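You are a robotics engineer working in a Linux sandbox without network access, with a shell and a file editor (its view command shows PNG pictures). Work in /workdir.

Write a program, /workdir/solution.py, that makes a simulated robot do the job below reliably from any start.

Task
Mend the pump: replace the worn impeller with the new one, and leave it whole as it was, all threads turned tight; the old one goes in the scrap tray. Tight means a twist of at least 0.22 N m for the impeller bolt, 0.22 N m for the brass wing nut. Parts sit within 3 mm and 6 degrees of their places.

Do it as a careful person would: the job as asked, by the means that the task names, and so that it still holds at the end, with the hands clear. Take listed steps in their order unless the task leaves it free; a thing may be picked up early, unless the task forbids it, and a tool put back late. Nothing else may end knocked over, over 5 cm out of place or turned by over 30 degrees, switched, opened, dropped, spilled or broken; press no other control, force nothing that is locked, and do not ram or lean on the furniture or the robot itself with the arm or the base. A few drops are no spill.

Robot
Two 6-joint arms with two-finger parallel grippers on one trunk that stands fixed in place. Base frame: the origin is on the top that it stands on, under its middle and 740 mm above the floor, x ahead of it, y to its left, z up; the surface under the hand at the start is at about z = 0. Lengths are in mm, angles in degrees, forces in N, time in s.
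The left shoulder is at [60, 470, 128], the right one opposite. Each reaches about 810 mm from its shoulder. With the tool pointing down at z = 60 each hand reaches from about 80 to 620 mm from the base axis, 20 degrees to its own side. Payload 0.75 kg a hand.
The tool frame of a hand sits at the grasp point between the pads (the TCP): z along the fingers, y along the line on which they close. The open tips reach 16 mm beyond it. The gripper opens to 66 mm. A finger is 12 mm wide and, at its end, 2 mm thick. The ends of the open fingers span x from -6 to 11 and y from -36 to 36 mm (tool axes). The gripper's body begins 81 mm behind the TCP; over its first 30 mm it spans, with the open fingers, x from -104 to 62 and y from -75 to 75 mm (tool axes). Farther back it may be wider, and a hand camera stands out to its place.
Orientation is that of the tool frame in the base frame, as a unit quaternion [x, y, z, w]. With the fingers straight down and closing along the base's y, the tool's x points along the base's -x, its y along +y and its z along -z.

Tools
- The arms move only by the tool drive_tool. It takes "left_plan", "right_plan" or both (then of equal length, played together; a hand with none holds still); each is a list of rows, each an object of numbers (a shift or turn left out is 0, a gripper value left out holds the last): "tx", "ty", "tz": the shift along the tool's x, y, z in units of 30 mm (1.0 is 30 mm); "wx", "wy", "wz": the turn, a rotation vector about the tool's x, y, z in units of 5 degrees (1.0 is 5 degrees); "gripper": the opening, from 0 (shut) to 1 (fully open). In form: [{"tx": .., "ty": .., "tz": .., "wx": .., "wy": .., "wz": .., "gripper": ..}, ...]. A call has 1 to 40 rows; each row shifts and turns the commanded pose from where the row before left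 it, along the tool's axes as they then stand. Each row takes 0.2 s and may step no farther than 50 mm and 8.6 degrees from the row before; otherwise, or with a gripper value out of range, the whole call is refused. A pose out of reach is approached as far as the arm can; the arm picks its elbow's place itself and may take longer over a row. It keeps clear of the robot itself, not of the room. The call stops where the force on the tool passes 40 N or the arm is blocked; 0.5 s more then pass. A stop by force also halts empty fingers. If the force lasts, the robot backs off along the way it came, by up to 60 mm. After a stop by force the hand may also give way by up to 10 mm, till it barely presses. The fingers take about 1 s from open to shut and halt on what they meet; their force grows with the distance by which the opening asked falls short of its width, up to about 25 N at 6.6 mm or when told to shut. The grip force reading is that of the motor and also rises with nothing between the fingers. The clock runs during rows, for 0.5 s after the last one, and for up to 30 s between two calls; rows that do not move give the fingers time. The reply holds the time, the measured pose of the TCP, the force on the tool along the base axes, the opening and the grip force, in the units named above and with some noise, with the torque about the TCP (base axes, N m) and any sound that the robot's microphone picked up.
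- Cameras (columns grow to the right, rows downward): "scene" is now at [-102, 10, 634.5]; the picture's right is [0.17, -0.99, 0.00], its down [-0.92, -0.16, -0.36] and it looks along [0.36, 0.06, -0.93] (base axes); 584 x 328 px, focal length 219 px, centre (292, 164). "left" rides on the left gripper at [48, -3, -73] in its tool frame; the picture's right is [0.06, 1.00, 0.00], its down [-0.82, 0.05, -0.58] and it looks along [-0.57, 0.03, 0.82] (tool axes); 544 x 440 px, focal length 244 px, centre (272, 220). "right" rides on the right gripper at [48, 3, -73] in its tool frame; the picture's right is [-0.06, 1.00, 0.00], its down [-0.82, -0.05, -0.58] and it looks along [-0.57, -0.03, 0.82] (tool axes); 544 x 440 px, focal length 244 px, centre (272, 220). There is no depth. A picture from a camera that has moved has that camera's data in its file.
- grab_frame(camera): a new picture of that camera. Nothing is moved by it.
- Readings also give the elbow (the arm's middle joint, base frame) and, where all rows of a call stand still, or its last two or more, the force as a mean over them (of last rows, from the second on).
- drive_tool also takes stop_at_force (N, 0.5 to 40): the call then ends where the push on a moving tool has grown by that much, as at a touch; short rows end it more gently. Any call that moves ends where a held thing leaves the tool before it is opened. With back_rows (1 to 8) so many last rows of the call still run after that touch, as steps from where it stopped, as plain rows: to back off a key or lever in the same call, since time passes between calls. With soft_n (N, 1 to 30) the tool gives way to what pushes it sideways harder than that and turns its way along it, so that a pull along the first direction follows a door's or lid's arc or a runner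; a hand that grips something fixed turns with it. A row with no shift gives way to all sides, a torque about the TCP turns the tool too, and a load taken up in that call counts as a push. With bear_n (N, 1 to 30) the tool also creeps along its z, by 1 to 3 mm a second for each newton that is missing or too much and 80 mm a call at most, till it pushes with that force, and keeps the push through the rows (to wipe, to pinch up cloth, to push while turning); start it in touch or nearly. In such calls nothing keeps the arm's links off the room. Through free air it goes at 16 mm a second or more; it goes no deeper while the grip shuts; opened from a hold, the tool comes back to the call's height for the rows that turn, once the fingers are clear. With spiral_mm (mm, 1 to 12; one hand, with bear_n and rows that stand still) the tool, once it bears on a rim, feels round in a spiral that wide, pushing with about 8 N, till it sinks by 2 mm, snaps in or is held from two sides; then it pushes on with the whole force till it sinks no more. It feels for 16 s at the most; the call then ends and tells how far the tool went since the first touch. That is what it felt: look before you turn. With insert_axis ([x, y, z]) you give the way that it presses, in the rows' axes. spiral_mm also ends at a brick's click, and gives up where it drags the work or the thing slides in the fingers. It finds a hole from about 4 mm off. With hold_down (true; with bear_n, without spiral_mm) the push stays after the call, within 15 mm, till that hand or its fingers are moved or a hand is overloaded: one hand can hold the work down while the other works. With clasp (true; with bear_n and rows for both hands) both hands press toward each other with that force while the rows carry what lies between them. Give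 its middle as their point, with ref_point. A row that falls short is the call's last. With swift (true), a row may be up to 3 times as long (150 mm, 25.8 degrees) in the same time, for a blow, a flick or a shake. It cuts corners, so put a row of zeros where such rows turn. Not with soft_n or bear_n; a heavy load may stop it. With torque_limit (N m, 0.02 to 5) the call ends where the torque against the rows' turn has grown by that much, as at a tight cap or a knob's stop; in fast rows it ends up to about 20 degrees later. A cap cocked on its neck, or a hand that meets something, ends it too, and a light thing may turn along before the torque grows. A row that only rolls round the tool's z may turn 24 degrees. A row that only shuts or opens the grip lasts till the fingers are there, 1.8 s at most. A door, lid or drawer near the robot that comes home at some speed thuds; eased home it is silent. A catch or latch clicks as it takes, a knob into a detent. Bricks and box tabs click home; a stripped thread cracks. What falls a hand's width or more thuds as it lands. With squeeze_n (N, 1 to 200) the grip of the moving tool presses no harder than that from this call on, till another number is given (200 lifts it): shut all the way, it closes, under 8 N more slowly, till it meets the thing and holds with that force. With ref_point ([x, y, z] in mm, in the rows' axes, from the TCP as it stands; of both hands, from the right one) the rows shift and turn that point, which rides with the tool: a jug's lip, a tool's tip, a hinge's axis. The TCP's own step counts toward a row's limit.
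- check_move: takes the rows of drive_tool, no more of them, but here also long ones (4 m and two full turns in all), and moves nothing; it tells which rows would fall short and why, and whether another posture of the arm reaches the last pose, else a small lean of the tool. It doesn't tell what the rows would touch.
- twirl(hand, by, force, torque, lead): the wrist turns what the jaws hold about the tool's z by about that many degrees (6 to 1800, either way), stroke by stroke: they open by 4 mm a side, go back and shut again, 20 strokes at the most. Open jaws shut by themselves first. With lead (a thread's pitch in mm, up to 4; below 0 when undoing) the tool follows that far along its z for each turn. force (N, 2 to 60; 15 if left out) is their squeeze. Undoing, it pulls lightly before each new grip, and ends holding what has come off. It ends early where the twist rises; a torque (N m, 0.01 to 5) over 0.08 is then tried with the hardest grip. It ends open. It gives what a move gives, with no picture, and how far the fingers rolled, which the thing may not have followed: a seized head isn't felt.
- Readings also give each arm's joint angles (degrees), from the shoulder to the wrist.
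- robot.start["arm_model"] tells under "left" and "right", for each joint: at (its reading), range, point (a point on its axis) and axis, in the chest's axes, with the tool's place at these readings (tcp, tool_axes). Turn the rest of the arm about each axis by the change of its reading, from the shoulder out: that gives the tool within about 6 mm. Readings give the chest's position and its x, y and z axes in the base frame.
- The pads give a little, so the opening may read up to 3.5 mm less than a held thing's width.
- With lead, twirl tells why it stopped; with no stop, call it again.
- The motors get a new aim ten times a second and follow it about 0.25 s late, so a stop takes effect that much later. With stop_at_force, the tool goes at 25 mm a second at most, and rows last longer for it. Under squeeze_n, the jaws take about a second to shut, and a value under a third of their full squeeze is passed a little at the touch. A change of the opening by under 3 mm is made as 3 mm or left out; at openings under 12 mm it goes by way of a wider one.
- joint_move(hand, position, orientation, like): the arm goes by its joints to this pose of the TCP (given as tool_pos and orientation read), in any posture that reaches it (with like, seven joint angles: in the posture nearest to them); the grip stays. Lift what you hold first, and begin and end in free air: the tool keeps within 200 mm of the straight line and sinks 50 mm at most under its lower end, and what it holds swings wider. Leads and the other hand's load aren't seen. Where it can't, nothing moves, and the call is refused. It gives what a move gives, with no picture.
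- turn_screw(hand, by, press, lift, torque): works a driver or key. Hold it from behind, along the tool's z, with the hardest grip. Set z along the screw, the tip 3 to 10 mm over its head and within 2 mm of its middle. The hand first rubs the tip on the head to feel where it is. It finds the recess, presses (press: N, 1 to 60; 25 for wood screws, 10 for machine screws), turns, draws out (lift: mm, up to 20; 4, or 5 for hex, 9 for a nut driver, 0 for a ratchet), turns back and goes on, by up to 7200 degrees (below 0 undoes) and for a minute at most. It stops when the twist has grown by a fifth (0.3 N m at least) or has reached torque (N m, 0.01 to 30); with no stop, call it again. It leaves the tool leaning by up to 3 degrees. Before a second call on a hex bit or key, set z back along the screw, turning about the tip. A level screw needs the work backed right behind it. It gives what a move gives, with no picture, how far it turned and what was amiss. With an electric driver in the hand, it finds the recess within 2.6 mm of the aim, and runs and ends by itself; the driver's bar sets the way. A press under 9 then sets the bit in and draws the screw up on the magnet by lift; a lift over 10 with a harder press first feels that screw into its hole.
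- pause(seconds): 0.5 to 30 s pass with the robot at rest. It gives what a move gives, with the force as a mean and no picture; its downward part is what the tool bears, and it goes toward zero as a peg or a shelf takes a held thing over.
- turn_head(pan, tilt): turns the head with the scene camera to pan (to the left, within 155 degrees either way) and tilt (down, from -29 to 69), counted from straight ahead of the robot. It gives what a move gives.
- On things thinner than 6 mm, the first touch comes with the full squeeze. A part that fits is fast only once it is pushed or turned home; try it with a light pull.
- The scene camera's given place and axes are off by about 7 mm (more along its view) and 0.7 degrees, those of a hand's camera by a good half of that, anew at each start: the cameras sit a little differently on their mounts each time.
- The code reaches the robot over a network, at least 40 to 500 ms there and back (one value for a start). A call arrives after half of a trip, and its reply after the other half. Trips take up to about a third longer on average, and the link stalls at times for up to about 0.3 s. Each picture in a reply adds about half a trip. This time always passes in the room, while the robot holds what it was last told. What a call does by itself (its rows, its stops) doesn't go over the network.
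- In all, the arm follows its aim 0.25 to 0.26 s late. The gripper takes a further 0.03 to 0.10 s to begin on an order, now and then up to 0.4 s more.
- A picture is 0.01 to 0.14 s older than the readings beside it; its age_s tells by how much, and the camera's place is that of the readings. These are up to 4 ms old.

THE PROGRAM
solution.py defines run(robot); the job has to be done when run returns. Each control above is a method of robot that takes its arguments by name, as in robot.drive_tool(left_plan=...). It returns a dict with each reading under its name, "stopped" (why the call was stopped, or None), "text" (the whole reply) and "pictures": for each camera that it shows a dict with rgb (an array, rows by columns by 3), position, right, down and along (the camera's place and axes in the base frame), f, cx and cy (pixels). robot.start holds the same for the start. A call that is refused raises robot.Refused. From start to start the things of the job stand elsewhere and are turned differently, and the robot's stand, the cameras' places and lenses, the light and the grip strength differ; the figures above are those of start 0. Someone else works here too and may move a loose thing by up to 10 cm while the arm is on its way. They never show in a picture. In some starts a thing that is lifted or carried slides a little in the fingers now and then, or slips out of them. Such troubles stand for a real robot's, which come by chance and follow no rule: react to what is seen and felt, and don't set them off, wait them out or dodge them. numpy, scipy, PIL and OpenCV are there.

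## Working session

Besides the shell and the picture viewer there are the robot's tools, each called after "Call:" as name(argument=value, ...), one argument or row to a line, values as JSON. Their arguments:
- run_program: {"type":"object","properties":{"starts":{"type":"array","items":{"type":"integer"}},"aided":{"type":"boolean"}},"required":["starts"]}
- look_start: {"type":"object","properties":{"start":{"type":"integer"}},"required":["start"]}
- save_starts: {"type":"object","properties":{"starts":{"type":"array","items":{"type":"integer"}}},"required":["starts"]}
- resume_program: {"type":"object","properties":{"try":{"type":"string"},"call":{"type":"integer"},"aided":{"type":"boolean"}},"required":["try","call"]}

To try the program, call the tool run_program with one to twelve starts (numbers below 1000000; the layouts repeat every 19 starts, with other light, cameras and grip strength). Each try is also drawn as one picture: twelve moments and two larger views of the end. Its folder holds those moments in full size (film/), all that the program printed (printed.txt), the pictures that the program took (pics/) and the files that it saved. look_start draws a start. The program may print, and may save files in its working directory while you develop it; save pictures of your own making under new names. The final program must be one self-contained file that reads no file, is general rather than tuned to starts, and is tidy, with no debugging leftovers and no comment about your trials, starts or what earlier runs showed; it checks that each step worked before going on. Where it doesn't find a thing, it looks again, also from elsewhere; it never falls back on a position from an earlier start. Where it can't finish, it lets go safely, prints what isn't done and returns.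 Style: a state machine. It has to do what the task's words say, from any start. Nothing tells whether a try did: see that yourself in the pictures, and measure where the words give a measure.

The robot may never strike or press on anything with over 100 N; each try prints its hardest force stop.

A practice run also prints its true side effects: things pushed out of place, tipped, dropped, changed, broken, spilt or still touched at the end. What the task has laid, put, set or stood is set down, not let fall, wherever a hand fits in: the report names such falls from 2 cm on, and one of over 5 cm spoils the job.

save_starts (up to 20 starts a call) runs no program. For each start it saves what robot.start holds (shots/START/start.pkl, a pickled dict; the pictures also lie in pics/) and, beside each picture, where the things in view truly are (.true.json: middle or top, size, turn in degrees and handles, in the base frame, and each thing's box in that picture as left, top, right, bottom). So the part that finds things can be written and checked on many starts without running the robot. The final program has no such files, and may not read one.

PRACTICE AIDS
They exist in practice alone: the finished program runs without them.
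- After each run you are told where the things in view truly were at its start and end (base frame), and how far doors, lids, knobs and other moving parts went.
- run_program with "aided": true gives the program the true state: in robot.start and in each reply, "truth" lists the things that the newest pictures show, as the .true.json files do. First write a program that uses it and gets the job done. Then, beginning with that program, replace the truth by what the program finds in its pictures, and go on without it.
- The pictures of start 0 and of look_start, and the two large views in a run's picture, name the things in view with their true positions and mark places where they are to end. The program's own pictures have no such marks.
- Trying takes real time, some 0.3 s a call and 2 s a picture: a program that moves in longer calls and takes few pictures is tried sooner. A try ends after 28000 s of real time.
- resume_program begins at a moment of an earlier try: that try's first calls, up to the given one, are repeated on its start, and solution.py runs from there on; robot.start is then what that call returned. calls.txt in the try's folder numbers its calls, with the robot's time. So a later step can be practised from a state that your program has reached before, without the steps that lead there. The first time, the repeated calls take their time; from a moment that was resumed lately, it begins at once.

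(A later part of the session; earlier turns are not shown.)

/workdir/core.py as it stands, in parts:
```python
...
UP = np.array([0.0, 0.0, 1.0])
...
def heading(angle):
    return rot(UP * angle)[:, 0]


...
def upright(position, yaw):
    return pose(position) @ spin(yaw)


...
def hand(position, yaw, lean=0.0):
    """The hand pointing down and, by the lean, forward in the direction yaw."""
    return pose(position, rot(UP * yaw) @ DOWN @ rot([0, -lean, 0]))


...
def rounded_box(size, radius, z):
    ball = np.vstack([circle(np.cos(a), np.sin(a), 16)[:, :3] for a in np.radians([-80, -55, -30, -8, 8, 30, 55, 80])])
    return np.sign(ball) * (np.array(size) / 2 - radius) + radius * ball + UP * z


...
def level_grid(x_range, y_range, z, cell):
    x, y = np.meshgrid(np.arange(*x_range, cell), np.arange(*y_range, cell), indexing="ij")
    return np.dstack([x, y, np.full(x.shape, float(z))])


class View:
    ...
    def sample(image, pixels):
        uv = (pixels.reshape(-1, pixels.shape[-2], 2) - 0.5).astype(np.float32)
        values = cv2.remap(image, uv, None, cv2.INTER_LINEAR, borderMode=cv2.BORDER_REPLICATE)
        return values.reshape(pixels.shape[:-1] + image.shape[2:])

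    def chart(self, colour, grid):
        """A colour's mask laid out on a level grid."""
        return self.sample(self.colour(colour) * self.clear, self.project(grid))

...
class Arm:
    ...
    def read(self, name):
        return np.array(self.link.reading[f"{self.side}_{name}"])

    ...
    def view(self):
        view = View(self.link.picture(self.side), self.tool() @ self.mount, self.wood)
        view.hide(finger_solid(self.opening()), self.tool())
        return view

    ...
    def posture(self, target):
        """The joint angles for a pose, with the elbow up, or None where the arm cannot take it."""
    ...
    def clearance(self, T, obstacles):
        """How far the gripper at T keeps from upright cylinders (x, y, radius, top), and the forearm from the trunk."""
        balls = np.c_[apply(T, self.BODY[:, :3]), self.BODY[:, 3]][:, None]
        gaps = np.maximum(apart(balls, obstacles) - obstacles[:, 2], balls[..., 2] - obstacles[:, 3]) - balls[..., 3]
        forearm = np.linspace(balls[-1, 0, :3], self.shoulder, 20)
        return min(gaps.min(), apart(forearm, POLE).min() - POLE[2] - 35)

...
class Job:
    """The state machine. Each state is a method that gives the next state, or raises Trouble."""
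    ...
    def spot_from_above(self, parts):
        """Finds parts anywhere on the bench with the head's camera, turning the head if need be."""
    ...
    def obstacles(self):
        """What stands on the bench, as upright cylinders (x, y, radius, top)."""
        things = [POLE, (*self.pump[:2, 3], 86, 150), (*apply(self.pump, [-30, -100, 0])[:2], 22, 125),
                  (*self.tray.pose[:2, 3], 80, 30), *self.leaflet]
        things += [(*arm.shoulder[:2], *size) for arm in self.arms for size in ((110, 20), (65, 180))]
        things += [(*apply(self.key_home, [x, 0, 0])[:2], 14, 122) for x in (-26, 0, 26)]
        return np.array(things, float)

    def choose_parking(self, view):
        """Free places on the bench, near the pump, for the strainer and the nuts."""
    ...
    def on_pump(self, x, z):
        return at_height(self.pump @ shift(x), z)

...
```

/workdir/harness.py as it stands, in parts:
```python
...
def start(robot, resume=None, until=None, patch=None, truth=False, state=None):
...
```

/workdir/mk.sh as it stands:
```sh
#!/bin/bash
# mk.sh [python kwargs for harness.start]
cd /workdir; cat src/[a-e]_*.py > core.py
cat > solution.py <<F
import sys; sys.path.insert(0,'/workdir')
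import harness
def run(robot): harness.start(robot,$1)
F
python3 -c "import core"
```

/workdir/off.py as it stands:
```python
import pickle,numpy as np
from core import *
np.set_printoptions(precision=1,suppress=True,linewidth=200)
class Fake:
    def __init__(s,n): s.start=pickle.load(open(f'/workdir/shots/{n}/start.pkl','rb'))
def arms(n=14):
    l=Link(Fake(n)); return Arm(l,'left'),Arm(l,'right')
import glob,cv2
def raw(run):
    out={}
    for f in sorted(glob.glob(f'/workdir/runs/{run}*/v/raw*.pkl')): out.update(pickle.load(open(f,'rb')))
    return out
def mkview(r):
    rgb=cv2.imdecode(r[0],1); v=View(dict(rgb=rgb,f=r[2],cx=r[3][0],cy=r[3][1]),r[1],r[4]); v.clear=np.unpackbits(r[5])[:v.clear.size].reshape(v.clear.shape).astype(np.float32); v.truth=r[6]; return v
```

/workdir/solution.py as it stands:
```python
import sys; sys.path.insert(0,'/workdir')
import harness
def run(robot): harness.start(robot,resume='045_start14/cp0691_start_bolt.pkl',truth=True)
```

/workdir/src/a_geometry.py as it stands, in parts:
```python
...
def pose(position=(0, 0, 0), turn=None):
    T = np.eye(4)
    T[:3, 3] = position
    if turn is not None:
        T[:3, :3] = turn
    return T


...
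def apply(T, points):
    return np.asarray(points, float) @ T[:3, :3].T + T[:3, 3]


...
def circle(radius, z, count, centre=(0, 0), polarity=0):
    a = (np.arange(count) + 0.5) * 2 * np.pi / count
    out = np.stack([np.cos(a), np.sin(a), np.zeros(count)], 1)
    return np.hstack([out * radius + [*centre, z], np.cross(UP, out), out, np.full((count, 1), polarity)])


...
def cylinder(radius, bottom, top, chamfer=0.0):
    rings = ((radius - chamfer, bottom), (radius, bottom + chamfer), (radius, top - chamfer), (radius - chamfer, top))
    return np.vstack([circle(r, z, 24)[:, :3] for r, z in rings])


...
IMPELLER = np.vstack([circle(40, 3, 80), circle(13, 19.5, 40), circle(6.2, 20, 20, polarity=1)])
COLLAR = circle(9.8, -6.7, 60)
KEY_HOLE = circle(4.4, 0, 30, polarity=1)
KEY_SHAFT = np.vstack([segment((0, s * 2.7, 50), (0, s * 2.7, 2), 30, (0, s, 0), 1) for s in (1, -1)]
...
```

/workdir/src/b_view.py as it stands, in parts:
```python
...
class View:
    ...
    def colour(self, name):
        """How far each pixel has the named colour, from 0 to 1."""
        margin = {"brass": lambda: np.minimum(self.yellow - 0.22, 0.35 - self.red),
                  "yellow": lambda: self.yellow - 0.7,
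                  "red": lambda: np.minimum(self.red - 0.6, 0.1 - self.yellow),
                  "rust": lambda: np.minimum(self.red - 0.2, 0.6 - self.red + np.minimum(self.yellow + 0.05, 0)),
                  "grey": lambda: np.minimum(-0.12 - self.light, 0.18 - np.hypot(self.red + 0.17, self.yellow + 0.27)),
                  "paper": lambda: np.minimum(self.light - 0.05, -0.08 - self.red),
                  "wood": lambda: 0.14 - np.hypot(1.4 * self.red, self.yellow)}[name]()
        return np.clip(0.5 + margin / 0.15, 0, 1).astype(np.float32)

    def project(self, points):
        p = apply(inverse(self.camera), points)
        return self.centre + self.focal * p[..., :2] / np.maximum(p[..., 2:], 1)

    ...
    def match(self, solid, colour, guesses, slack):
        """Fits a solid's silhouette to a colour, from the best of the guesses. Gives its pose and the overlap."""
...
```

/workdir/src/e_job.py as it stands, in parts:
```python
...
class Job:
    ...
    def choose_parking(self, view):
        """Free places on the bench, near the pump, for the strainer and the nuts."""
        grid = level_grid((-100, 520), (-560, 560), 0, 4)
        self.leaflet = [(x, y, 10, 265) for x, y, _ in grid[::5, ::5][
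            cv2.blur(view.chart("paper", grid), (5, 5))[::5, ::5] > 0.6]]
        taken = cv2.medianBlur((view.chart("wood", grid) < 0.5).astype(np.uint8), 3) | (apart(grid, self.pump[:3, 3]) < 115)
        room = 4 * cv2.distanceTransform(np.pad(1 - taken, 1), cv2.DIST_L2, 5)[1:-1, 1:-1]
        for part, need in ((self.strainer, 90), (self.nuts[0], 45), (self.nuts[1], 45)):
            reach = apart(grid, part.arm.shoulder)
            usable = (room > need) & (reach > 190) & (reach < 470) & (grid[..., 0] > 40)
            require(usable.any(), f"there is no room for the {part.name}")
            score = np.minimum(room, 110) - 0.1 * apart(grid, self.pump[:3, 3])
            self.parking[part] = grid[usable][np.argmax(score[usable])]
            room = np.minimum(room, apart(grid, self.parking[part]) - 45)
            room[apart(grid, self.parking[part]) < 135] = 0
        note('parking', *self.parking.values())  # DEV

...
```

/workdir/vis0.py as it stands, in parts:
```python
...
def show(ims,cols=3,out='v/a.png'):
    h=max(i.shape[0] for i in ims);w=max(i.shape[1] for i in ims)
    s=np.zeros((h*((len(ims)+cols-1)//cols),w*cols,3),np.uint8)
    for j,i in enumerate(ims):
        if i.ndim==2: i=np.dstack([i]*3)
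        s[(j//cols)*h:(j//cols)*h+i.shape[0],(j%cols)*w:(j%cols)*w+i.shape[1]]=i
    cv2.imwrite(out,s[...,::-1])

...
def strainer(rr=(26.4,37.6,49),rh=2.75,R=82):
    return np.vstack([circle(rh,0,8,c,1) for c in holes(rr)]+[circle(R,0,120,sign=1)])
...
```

View /workdir/v/a.png

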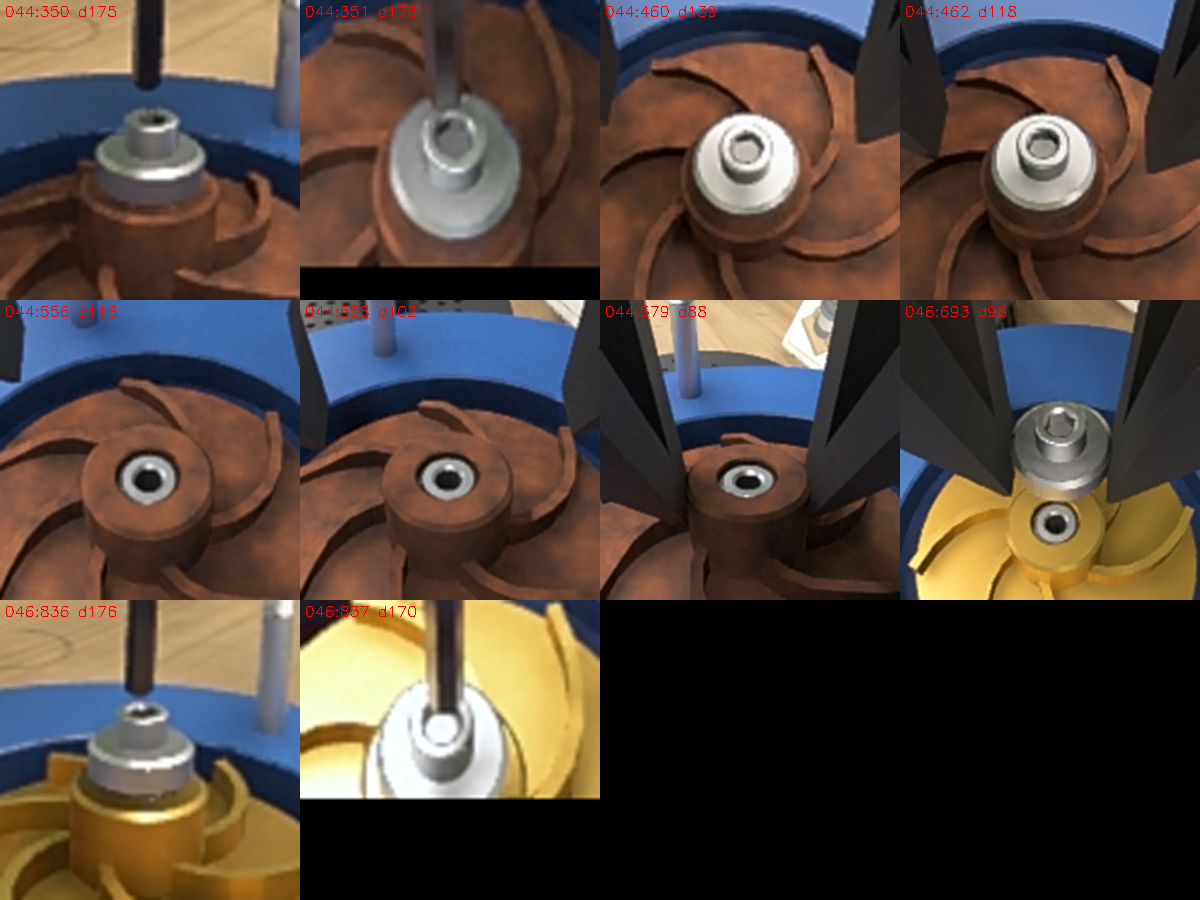

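```bash
cd /workdir && export OMP_NUM_THREADS=1 && python3 - <<'E'
import re
s=open('src/b_view.py').read()
s=s.replace('''                  "paper": lambda''','''                  "steel": lambda: 0.2 - np.hypot(self.red + 0.17, self.yellow + 0.27),
                  "paper": lambda''')
open('src/b_view.py','w').write(s)
s=open('src/a_geometry.py').read()
s=s.replace('''COLLAR = circle(9.8, -6.7, 60)\n''','''BOLT = [cylinder(10, -13, -6, 0.8), cylinder(5, -7, 0, 0.5)]\n''')
open('src/a_geometry.py','w').write(s)
E
./mk.sh ""; cat > t61.py <<'E'
from off import *
from vis0 import show
import time
ims=[];ims2=[]
for run,n in (('044',350),('044',351),('044',460),('044',462),('046',693),('046',836),('046',837),('045',693)):
    v=mkview(raw(run)[n])
    c=np.array([192.5,50,131.])
    if n==693: c=np.array([195,49,165.]) if run=='046' else np.array([192,48,163.4])
    d=np.linalg.norm(v.camera[:3,3]-c); t=time.time()
    T,ov=v.match(BOLT,'steel',[pose(c+[x,y,0]) for x in (-6,-3,0,3,6) for y in (-6,-3,0,3,6)],[5,5,1.5,.1,.1,.1])
    print(run,n,T[:3,3],round(float(ov),2),round(time.time()-t,2))
    uv=v.project(c-[0,0,6]); h=int(22*244/d); k=300/(2*h); x0,y0=int(uv[0])-h,int(uv[1])-h
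    for src,out in ((v.rgb,ims),(np.dstack([(v.colour('steel')*(.3+.7*v.clear)*255).astype(np.uint8)]*3),ims2)):
        im=cv2.resize(np.pad(src,((h,h),(h,h),(0,0)))[y0+h:y0+3*h,x0+h:x0+3*h],(300,300),interpolation=cv2.INTER_CUBIC)
        for P in BOLT: cv2.polylines(im,[cv2.convexHull(((v.project(apply(T,P))-[x0,y0])*k).astype(np.int32))],True,(0,255,0),1)
        out.append(im[::-1,::-1])
show(ims[:4]+ims2[:4]+ims[4:]+ims2[4:],4)
E
python3 t61.py
```

```text
044 350 [194.14  47.19 130.62] 0.94 0.04
044 351 [194.09  50.29 129.06] 0.91 0.04
044 460 [193.47  50.65 131.06] 0.95 0.05
044 462 [193.8   50.02 131.  ] 0.94 0.05
046 693 [196.62  50.34 163.89] 0.94 0.06
046 836 [195.81  47.41 131.73] 0.85 0.04
046 837 [191.22  48.73 133.79] 0.87 0.05
045 693 [191.07  45.96 167.55] 0.87 0.07
```

View /workdir/v/a.png

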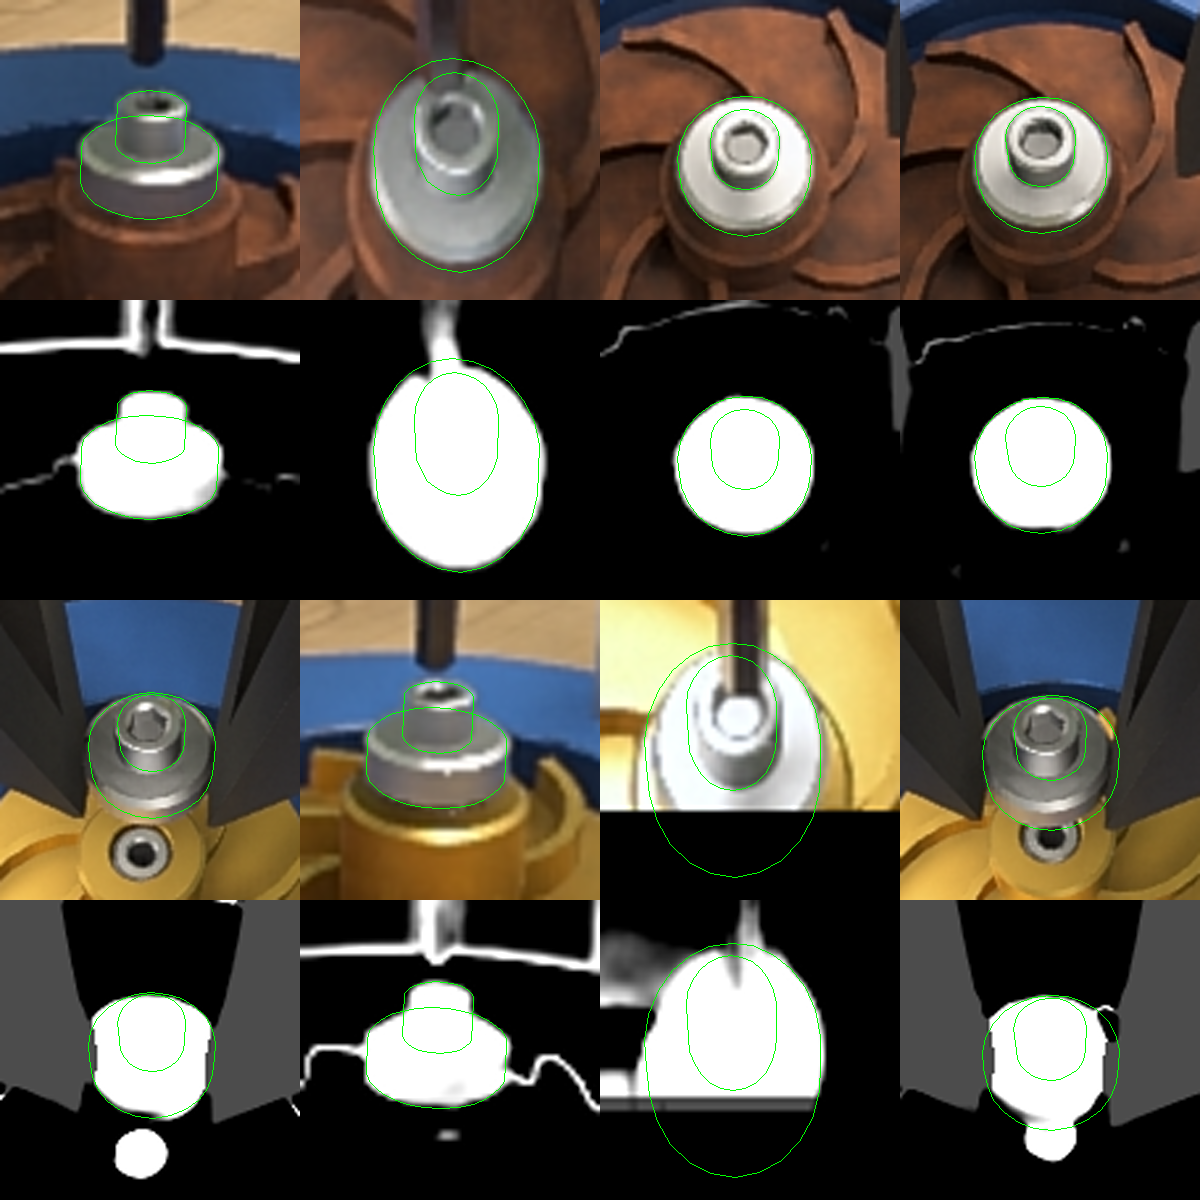

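```bash
cd /workdir && export OMP_NUM_THREADS=1 && cat > t62.py <<'E'
from off import *
from vis0 import show
ims=[]
for n in (0,1,8,13,15,16,14,2):
    s=Fake(n).start; ims.append(s['pictures']['scene']['rgb'][:, 60:524])
show(ims,3)
E
python3 t62.py
```

```text
(no output)
```

View /workdir/v/a.png

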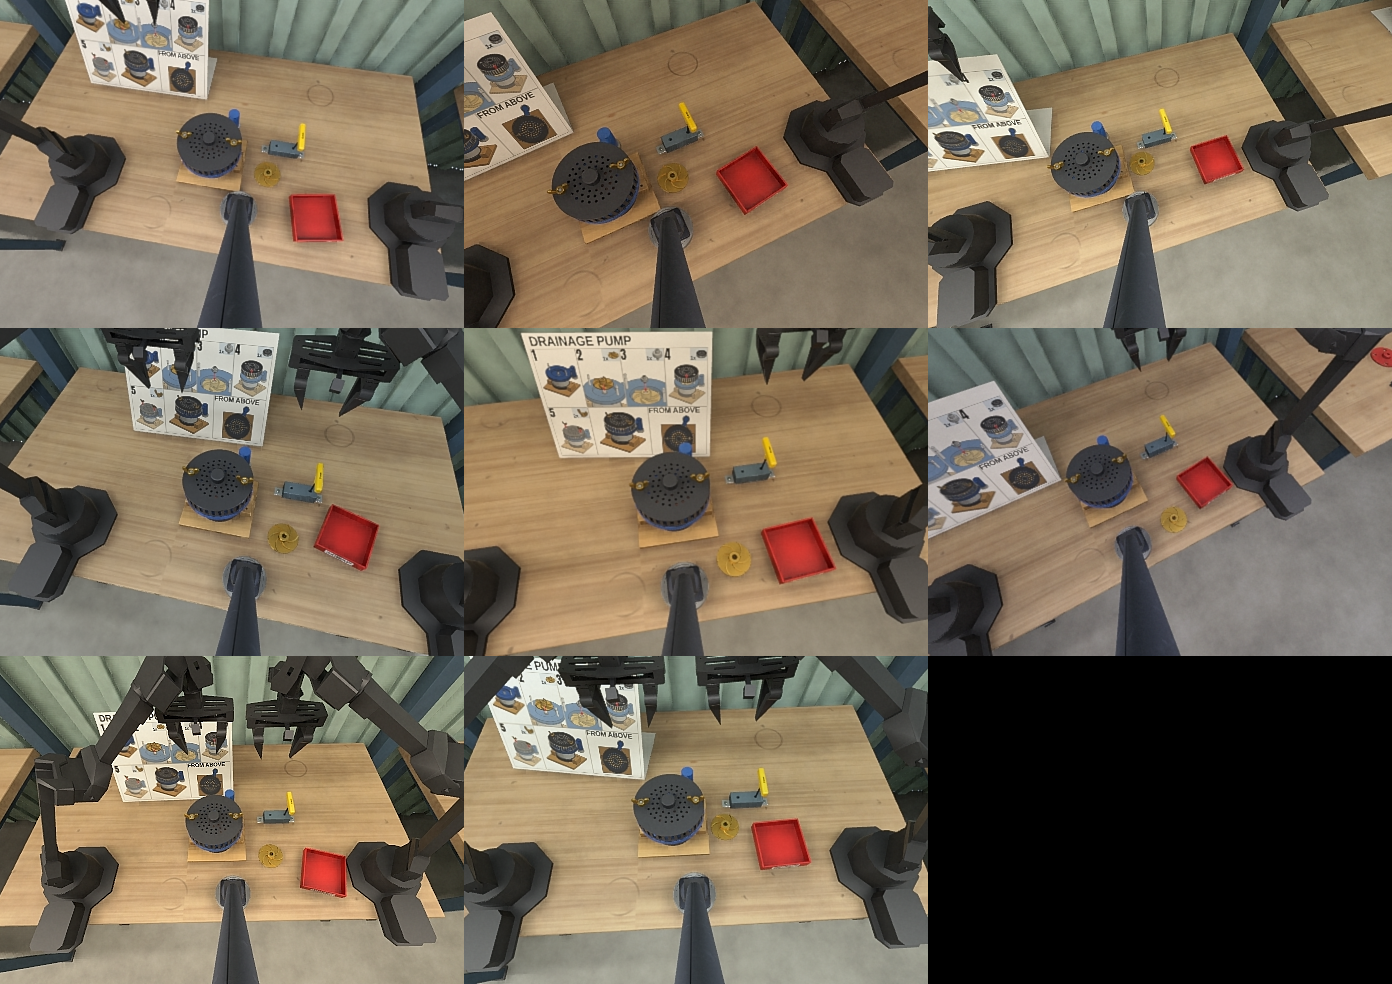

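```bash
cd /workdir && export OMP_NUM_THREADS=1 && cat > t63.py <<'E'
from off import *
import json
for n in (0,1,8,13,15,16,14,2):
    s=Fake(n); 
    class L(Link):
        def picture(self,c): return self.reading['pictures'][c]
    j=Job(s); j.link.__class__=L
    v=j.spot_from_above([j.strainer,j.key,j.new,j.tray]); j.pump=upright(j.strainer.pose[:3,3],90); j.key_home=j.key.pose; j.choose_parking(v)
    lf=np.array(j.leaflet); top=j.on_pump(0,131)[:3,3]; ob=j.obstacles()
    print(n,top[:2],'leaflet xmin',lf[:,0].min() if len(lf) else None,'park',[p[:2] for p in j.parking.values()])
    out=[]
    for yaw in range(-10,-131,-10):
        T=hand(top-70*heading(yaw)+UP*55,yaw,45); q=j.left.posture(T)
        out.append(f"{yaw}:{'x' if q is None else int(j.left.clearance(T,ob[[0]+list(range(3,len(ob)))]))}")
    print('   ',' '.join(out))
E
python3 t63.py
```

```text
0 [136.7 108.4] leaflet xmin 380.0 park [array([236., 356.]), array([ 44., 280.]), array([ 208., -280.])]
    -10:10 -20:37 -30:63 -40:88 -50:97 -60:97 -70:86 -80:83 -90:90 -100:97 -110:101 -120:84 -130:58
1 [122.   93.6] leaflet xmin 320.0 park [array([220., 344.]), array([ 52., 280.]), array([ 212., -292.])]
    -10:0 -20:26 -30:51 -40:75 -50:94 -60:97 -70:97 -80:95 -90:97 -100:97 -110:85 -120:52 -130:25Traceback (most recent call last):
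  File "/workdir/t63.py", line 8, in <module>
    v=j.spot_from_above([j.strainer,j.key,j.new,j.tray]); j.pump=upright(j.strainer.pose[:3,3],90); j.key_home=j.key.pose; j.choose_parking(v)
                                                                                                                           ~~~~~~~~~~~~~~~~^^^
  File "/workdir/core.py", line 864, in choose_parking
    require(usable.any(), f"there is no room for the {part.name}")
    ~~~~~~~^^^^^^^^^^^^^^^^^^^^^^^^^^^^^^^^^^^^^^^^^^^^^^^^^^^^^^^
  File "/workdir/core.py", line 23, in require
    raise Trouble(complaint)
core.Trouble: there is no room for the strainer
```

```bash
cd /workdir && export OMP_NUM_THREADS=1 && cat > t64.py <<'E'
from off import *
from vis0 import show
ims=[]
for n in range(19):
    s=Fake(n); 
    class L(Link):
        def picture(self,c): return self.reading['pictures'][c]
    j=Job(s); j.link.__class__=L
    v=j.spot_from_above([j.strainer,j.key,j.new,j.tray]); j.pump=upright(j.strainer.pose[:3,3],90); j.key_home=j.key.pose
    try: j.choose_parking(v)
    except Trouble as t: print(n,t)
    grid = level_grid((-100, 520), (-560, 560), 0, 4)
    im=v.sample(v.rgb,v.project(grid)).copy(); w=v.chart('wood',grid)<.5; im[w]=im[w]//2+np.array([0,0,100],np.uint8); im[v.chart('paper',grid)>.5]=(0,255,0)
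    for p,r in zip(j.parking.values(),(82,20,20)): cv2.circle(im,(int((p[1]+560)/4),int((p[0]+100)/4)),r//4,(255,255,255),1)
    im=im[::-1,::-1].copy(); cv2.putText(im,f"{n} {s.start['head pan, tilt'][0]:.0f}",(4,150),0,.5,(255,255,0),1); ims.append(im)
show(ims,4)
E
python3 t64.py
```

```text
8 there is no room for the strainer
```

View /workdir/v/a.png

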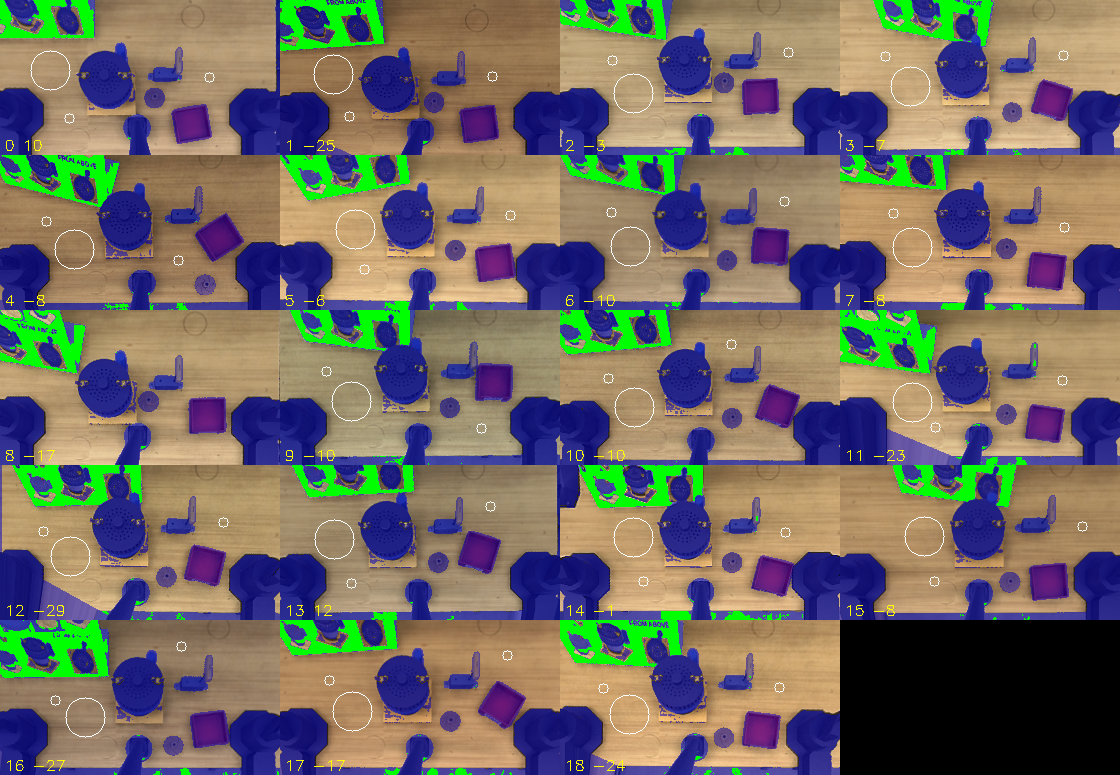

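```bash
cd /workdir && export OMP_NUM_THREADS=1 && python3 - <<'E'
s=open('src/e_job.py').read()
s=s.replace("((self.strainer, 90), (self.nuts[0], 45), (self.nuts[1], 45))","((self.strainer, 76), (self.nuts[0], 40), (self.nuts[1], 40))")
s=s.replace("(grid[..., 0] > 40)","(grid[..., 0] > 15)")
s=s.replace("""cv2.blur(view.chart("paper", grid), (5, 5))[::5, ::5] > 0.6]]""","""cv2.blur(view.chart("paper", grid), (5, 5))[::5, ::5] > 0.6] if x > 0]""")
open('src/e_job.py','w').write(s)
E
./mk.sh ""; python3 t63.py
```

```text
0 [136.7 108.4] leaflet xmin 380.0 park [array([236., 356.]), array([ 16., 284.]), array([ 208., -280.])]
    -10:10 -20:37 -30:63 -40:88 -50:97 -60:97 -70:86 -80:83 -90:90 -100:97 -110:101 -120:84 -130:58
1 [122.   93.6] leaflet xmin 320.0 park [array([220., 344.]), array([ 16., 272.]), array([ 212., -292.])]
    -10:0 -20:26 -30:51 -40:75 -50:94 -60:97 -70:97 -80:95 -90:97 -100:97 -110:85 -120:52 -130:25
8 [141.9 104.9] leaflet xmin 280.0 park [array([ 16., 280.]), array([192., 332.]), array([ 280., -284.])]
    -10:6 -20:33 -30:59 -40:85 -50:97 -60:97 -70:90 -80:65 -90:41 -100:25 -110:12 -120:-4 -130:-17
13 [185.1 104.9] leaflet xmin 400.0 park [array([220., 340.]), array([ 36., 268.]), array([ 352., -284.])]
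    -10:16 -20:38 -30:64 -40:90 -50:97 -60:97 -70:97 -80:97 -90:97 -100:110 -110:87 -120:60 -130:44
15 [188.6   2. ] leaflet xmin 360.0 park [array([232., 220.]), array([ 52., 180.]), array([ 272., -412.])]
    -10:-44 -20:-22 -30:-19 -40:0 -50:24 -60:50 -70:77 -80:102 -90:106 -100:80 -110:55 -120:33 -130:15
16 [180.2  -0.9] leaflet xmin 300.0 park [array([128., 216.]), array([ 16., 140.]), array([ 412., -168.])]
    -10:-49 -20:-29 -30:-27 -40:-7 -50:17 -60:43 -70:69 -80:46 -90:21 -100:2 -110:0 -120:-17 -130:-17
14 [188.   44.6] leaflet xmin 360.0 park [array([228., 264.]), array([ 52., 224.]), array([ 248., -344.])]
    -10:-18 -20:-10 -30:9 -40:34 -50:60 -60:87 -70:112 -80:99 -90:74 -100:51 -110:30 -120:12 -130:1
2 [185.4  44.9] leaflet xmin 380.0 park [array([144., 264.]), array([276., 348.]), array([ 308., -356.])]
    -10:-21 -20:-12 -30:8 -40:33 -50:60 -60:86 -70:111 -80:119 -90:98 -100:74 -110:53 -120:36 -130:15
```

```bash
cd /workdir && export OMP_NUM_THREADS=1 && cat > t65.py <<'E'
from off import *
V=[(mkview(raw(run)[n]),z) for run,n,z in (('044',350,131),('044',351,131),('044',460,131),('044',462,131),('046',836,132.5))]
def score(p,pr=False):
    B=[cylinder(p[0],p[1],p[2],p[3]),cylinder(p[4],-7,0,p[5])]; o=[]
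    for v,z in V:
        T,ov=v.match(B,'steel',[pose([193.5,49,z])],[5,5,.3,.1,.1,.1]); o.append(ov)
        if pr: print(T[:3,3],round(float(ov),3))
    return np.mean(o)
p=np.array([10,-13,-6,.8,5,.5]); best=score(p,True)
for it in range(3):
    for k in range(6):
        for d in (.3,-.3):
            q=p.copy(); q[k]+=d/(1+(it==2)); s=score(q)
            while s>best: p,best=q.copy(),s; q[k]+=d/(1+(it==2)); s=score(q)
    print(np.round(p,2).tolist(),best)
score(p,True)
E
python3 t65.py
```

```text
[193.8  47.7 130.9] 0.936
[193.6  49.7 130.8] 0.907
[193.5  50.6 131. ] 0.954
[193.8  50.  131.1] 0.944
[195.1  48.5 132.4] 0.843
[10.0, -11.8, -6.0, 0.8, 4.7, 0.2] 0.9315047
[10.3, -11.5, -6.3, 0.8, 4.7, -0.1] 0.9334084
[10.3, -11.5, -6.45, 0.8, 4.7, 0.05] 0.93351
[192.8  49.3 131.2] 0.928
[193.5  49.6 130.8] 0.921
[193.5  50.7 130.9] 0.968
[193.8  50.1 130.9] 0.96
[194.1  50.3 132.6] 0.891
```

```bash
cd /workdir && export OMP_NUM_THREADS=1 && ls runs | tail -8; for r in 040 041 042 043; do grep -h "see .*nut\|^==" runs/${r}*/log.txt | sed 's/  */ /g' | cut -c1-110; ls runs/${r}*/v | tr '\n' ' '; echo; done
```

```text
039_start14
040_start14
041_start14
042_start14
043_start14
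044_start14
045_start14
046_start14

== look_over_bench call 0 t 0.0
raw0000.pkl raw0001.pkl 
== look_over_bench call 0 t 0.0
== calibrate_cameras call 5 t 9.2
== survey_pump call 11 t 24.5
0007.jpg 0010.jpg 0013.jpg raw0000.pkl raw0005.pkl raw0011.pkl raw0013.pkl 
== look_over_bench call 0 t 0.0
== calibrate_cameras call 5 t 9.2
== survey_pump call 11 t 24.3
== undo_nut call 22 t 52.2
 see left wing nut [194.09 113.14 138.71] 90 0.4 d [ 1.32 0.74 -3.29] 1.28
 see left wing nut [193.65 112.28 139.47] 89 0.4 d [-0.44 -0.86 0.76] 1.32
 see left wing nut [193.65 111.67 140.29] 89 0.3 d [ 0. -0.61 0.82] 1.3
== park_nut call 113 t 204.6
 see left wing nut [ 61.11 230.64 25.18] -118 1.2 d [ 0.77 -0.38 1.7 ] 1.38
 see left wing nut [ 60.13 232.3 -0.31] -118 0.2 d [ 0.19 0.17 -1.62] 1.32
== undo_nut call 135 t 236.3
 see right wing nut [194.13 -11.55 137.46] 90 0.3 d [ 1.49 0.04 -4.54] 1.3
 see right wing nut [192.77 -11.1 138.28] 91 0.3 d [-1.36 0.45 0.82] 1.32
 see right wing nut [192.78 -11.19 141.92] 91 0.4 d [ 0.01 -0.09 3.64] 1.32
== park_nut call 225 t 389.4
 see right wing nut [ 252.48 -338.12 26.33] 17 3.5 d [-0.83 0.84 -0.09] 1.35
 see right wing nut [ 252.46 -340.67 -2.3 ] 15 0.1 d [ 0.43 -0.41 -0.84] 1.35
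== lift_strainer call 250 t 420.7
== park_strainer call 280 t 451.2
== take_key call 302 t 479.9
0007.jpg 0010.jpg 0013.jpg 0015.jpg 0018.jpg 0020.jpg 0025.jpg 0028.jpg 0030.jpg 0115.jpg 0134.jpg 0138.jpg 0141.jpg 0143.jpg 0227.jpg 0249.jpg 0253.jpg 0255.jpg 0270.jpg 0282.jpg 0301.jpg raw0000.pkl raw0005.pkl raw0011.pkl raw0022.pkl raw0113.pkl raw0135.pkl raw0225.pkl raw0250.pkl raw0280.pkl raw0302.pkl grep: runs/040*/log.txt: No such file or directory
ls: cannot access 'runs/040*/v': No such file or directory
```

```bash
cd /workdir && export OMP_NUM_THREADS=1 && ls runs/044*/v runs/046*/v | tr '\n' ' '; cat > t66.py <<'E'
from off import *
from vis0 import show
R=raw('043')
V=[(mkview(R[n]),upright(c,y)) for n,c,y in ((25,[192.8,112.4,142],90),(28,[192.8,112.4,142],90),(30,[192.8,112.4,142],90),(134,[60,232,0],-118),(138,[192.7,-11.6,142],90),(141,[192.7,-11.6,142],90),(143,[192.7,-11.6,142],90),(249,[252,-340,0],15))]
def shape(p):
    W=np.array([(x,y,z) for x,z in ((6,p[3]),(6,p[4]),(p[5],p[6]),(p[7],p[6]),(p[8],p[9]),(p[8],p[10])) for y in (-p[11],p[11])])
    return [cylinder(p[0],p[12],p[1],p[2]),W,W*[-1,1,1]]
def score(p,pr=False,sl=.2):
    B=shape(p); o=[]; ims=[]
    for v,G in V:
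        T,ov=v.match(B,'brass',[G],[5,5,sl,.1,.1,20]); o.append(ov)
        if pr:
            print(T[:3,3],round(float(ov),3)); c=T[:3,3]+UP*12; d=np.linalg.norm(v.camera[:3,3]-c)
            uv=v.project(c); h=int(26*244/d); k=300/(2*h); x0,y0=int(uv[0])-h,int(uv[1])-h
            im=cv2.resize(np.pad(v.rgb,((h,h),(h,h),(0,0)))[y0+h:y0+3*h,x0+h:x0+3*h],(300,300),interpolation=cv2.INTER_CUBIC)
            for P in B: cv2.polylines(im,[cv2.convexHull(((v.project(apply(T,P))-[x0,y0])*k).astype(np.int32))],True,(0,255,0),1)
            ims.append(im[::-1,::-1])
    if pr: show(ims,4)
    return np.mean(o)
p=np.array([8,12,.8,2,12,13,24,17,19.5,20,15,2,0]); best=score(p); print(best)
for it in range(3):
    for k in range(13):
        for d in (.6,-.6):
            q=p.copy(); q[k]+=d/(1+(it==2)); s=score(q)
            while s>best: p,best=q.copy(),s; q[k]+=d/(1+(it==2)); s=score(q)
    print(np.round(p,2).tolist(),best)
score(p,True,1.5)
E
python3 t66.py
```

```text
runs/044_start14/v: 0305.jpg 0307.jpg 0341.jpg 0350.jpg 0351.jpg 0410.jpg 0411.jpg 0456.jpg 0460.jpg 0462.jpg 0556.jpg 0558.jpg 0579.jpg raw0302.pkl raw0341.pkl raw0408.pkl raw0457.pkl raw0552.pkl raw0594.pkl  runs/046_start14/v: 0693.jpg 0789.jpg 0791.jpg 0826.jpg 0836.jpg 0837.jpg raw0691.pkl raw0786.pkl raw0826.pkl raw0837.pkl 0.90862274
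[8.0, 10.2, 0.8, 2.0, 8.4, 14.8, 22.2, 17.0, 19.5, 20.0, 14.4, 2.0, 0.6] 0.92433107
[8.0, 10.2, 0.8, 0.8, 8.4, 13.6, 21.0, 15.8, 19.5, 20.0, 15.0, 2.0, 0.6] 0.9263089
[8.0, 10.2, 0.8, 0.2, 7.8, 13.6, 21.0, 16.1, 19.5, 20.0, 15.3, 2.0, 0.6] 0.9267633
[193.5  113.56 141.99] 0.917
[193.56 112.81 141.63] 0.927
[193.52 112.73 143.38] 0.923
[ 60.21 232.59   1.16] 0.931
[193.74 -12.07 140.24] 0.935
[192.68 -11.93 141.29] 0.93
[192.68 -12.13 144.69] 0.928
[ 252.   -340.92   -0.4 ] 0.943
```

View /workdir/v/a.png

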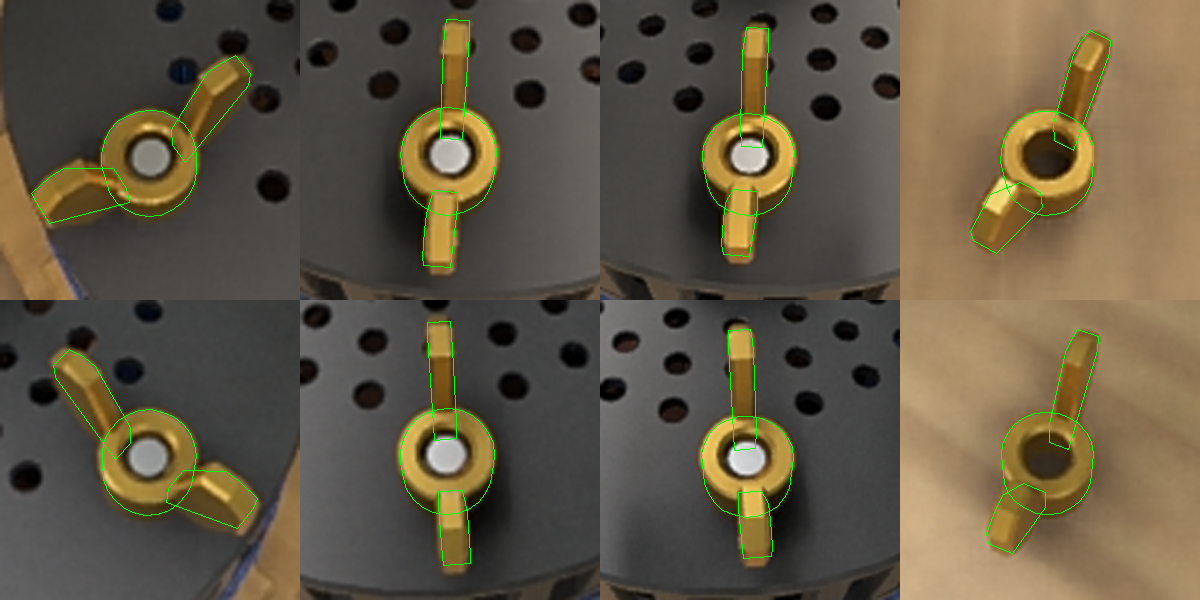

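```bash
cd /workdir && export OMP_NUM_THREADS=1 && cat > t67.py <<'E'
from off import *
from vis0 import show
R=raw('044');R.update(raw('046'))
V=[(mkview(R[n]),upright(c,0)) for n,c in ((305,[261,-184,4]),(307,[261,-184,4]),(456,[267,-184,4]),(789,[267,-184,4]),(791,[267,-184,4]))]
for v,_ in V: print([(t['centre'],t['tilt'],t['size']) for t in v.truth if 'key' in t['name'] and 'centre' in t][:1])
def shape(p): return [rounded_box(p[:3],p[3],p[4]),cylinder(p[5],p[6],98)]
def score(p,pr=False,sl=.2):
    B=shape(p); o=[]; ims=[]
    for v,G in V:
        T,ov=v.match(B,'brass',[G],[9,9,sl,.1,.1,10]); o.append(ov)
        if pr:
            print(T[:3,3],round(float(ov),3)); c=T[:3,3]+UP*106; d=np.linalg.norm(v.camera[:3,3]-c)
            uv=v.project(c); h=int(46*244/d); k=300/(2*h); x0,y0=int(uv[0])-h,int(uv[1])-h
            im=cv2.resize(np.pad(v.rgb,((h,h),(h,h),(0,0)))[y0+h:y0+3*h,x0+h:x0+3*h],(300,300),interpolation=cv2.INTER_CUBIC)
            for P in B: cv2.polylines(im,[cv2.convexHull(((v.project(apply(T,P))-[x0,y0])*k).astype(np.int32))],True,(0,255,0),1)
            ims.append(im[::-1,::-1])
    if pr: show(ims,5)
    return np.mean(o)
p=np.array([78,15,20,4.7,106.5,4.5,87]); best=score(p,True); print(best)
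for it in range(3):
    for k in range(7):
        for d in (.6,-.6):
            q=p.copy(); q[k]+=d/(1+(it==2)); s=score(q)
            while s>best: p,best=q.copy(),s; q[k]+=d/(1+(it==2)); s=score(q)
    print(np.round(p,2).tolist(),best)
score(p,True,.4)
E
python3 t67.py
```

```text
[([259.0, -186.0, 62.0], 2, [78.0, 15.0, 116.0])]
[([259.0, -186.0, 62.0], 2, [78.0, 15.0, 116.0])]
[([262.0, -186.0, 62.0], 3, [78.0, 15.0, 116.0])]
[([262.0, -186.0, 62.0], 3, [78.0, 15.0, 116.0])]
[([262.0, -186.0, 62.0], 3, [78.0, 15.0, 116.0])]
[ 259.9  -186.5     4.91] 0.981
[ 259.45 -185.86    5.53] 0.976
[ 267.84 -187.72    3.67] 0.961
[ 267.6  -187.57    4.3 ] 0.957
[ 267.87 -187.37    4.55] 0.948
0.96475744
[75.0, 15.0, 20.0, 4.7, 107.7, 4.5, 87.0] 0.96919155
[74.4, 15.0, 19.4, 4.7, 108.3, 4.5, 87.0] 0.9704973
[74.7, 15.0, 18.5, 4.7, 108.9, 4.5, 87.0] 0.9720397
[ 257.57 -186.02    5.64] 0.977
[ 256.28 -185.48    5.25] 0.966
[ 264.6  -187.71    3.44] 0.974
[ 265.04 -187.48    4.58] 0.976
[ 264.55 -187.06    4.28] 0.966
```

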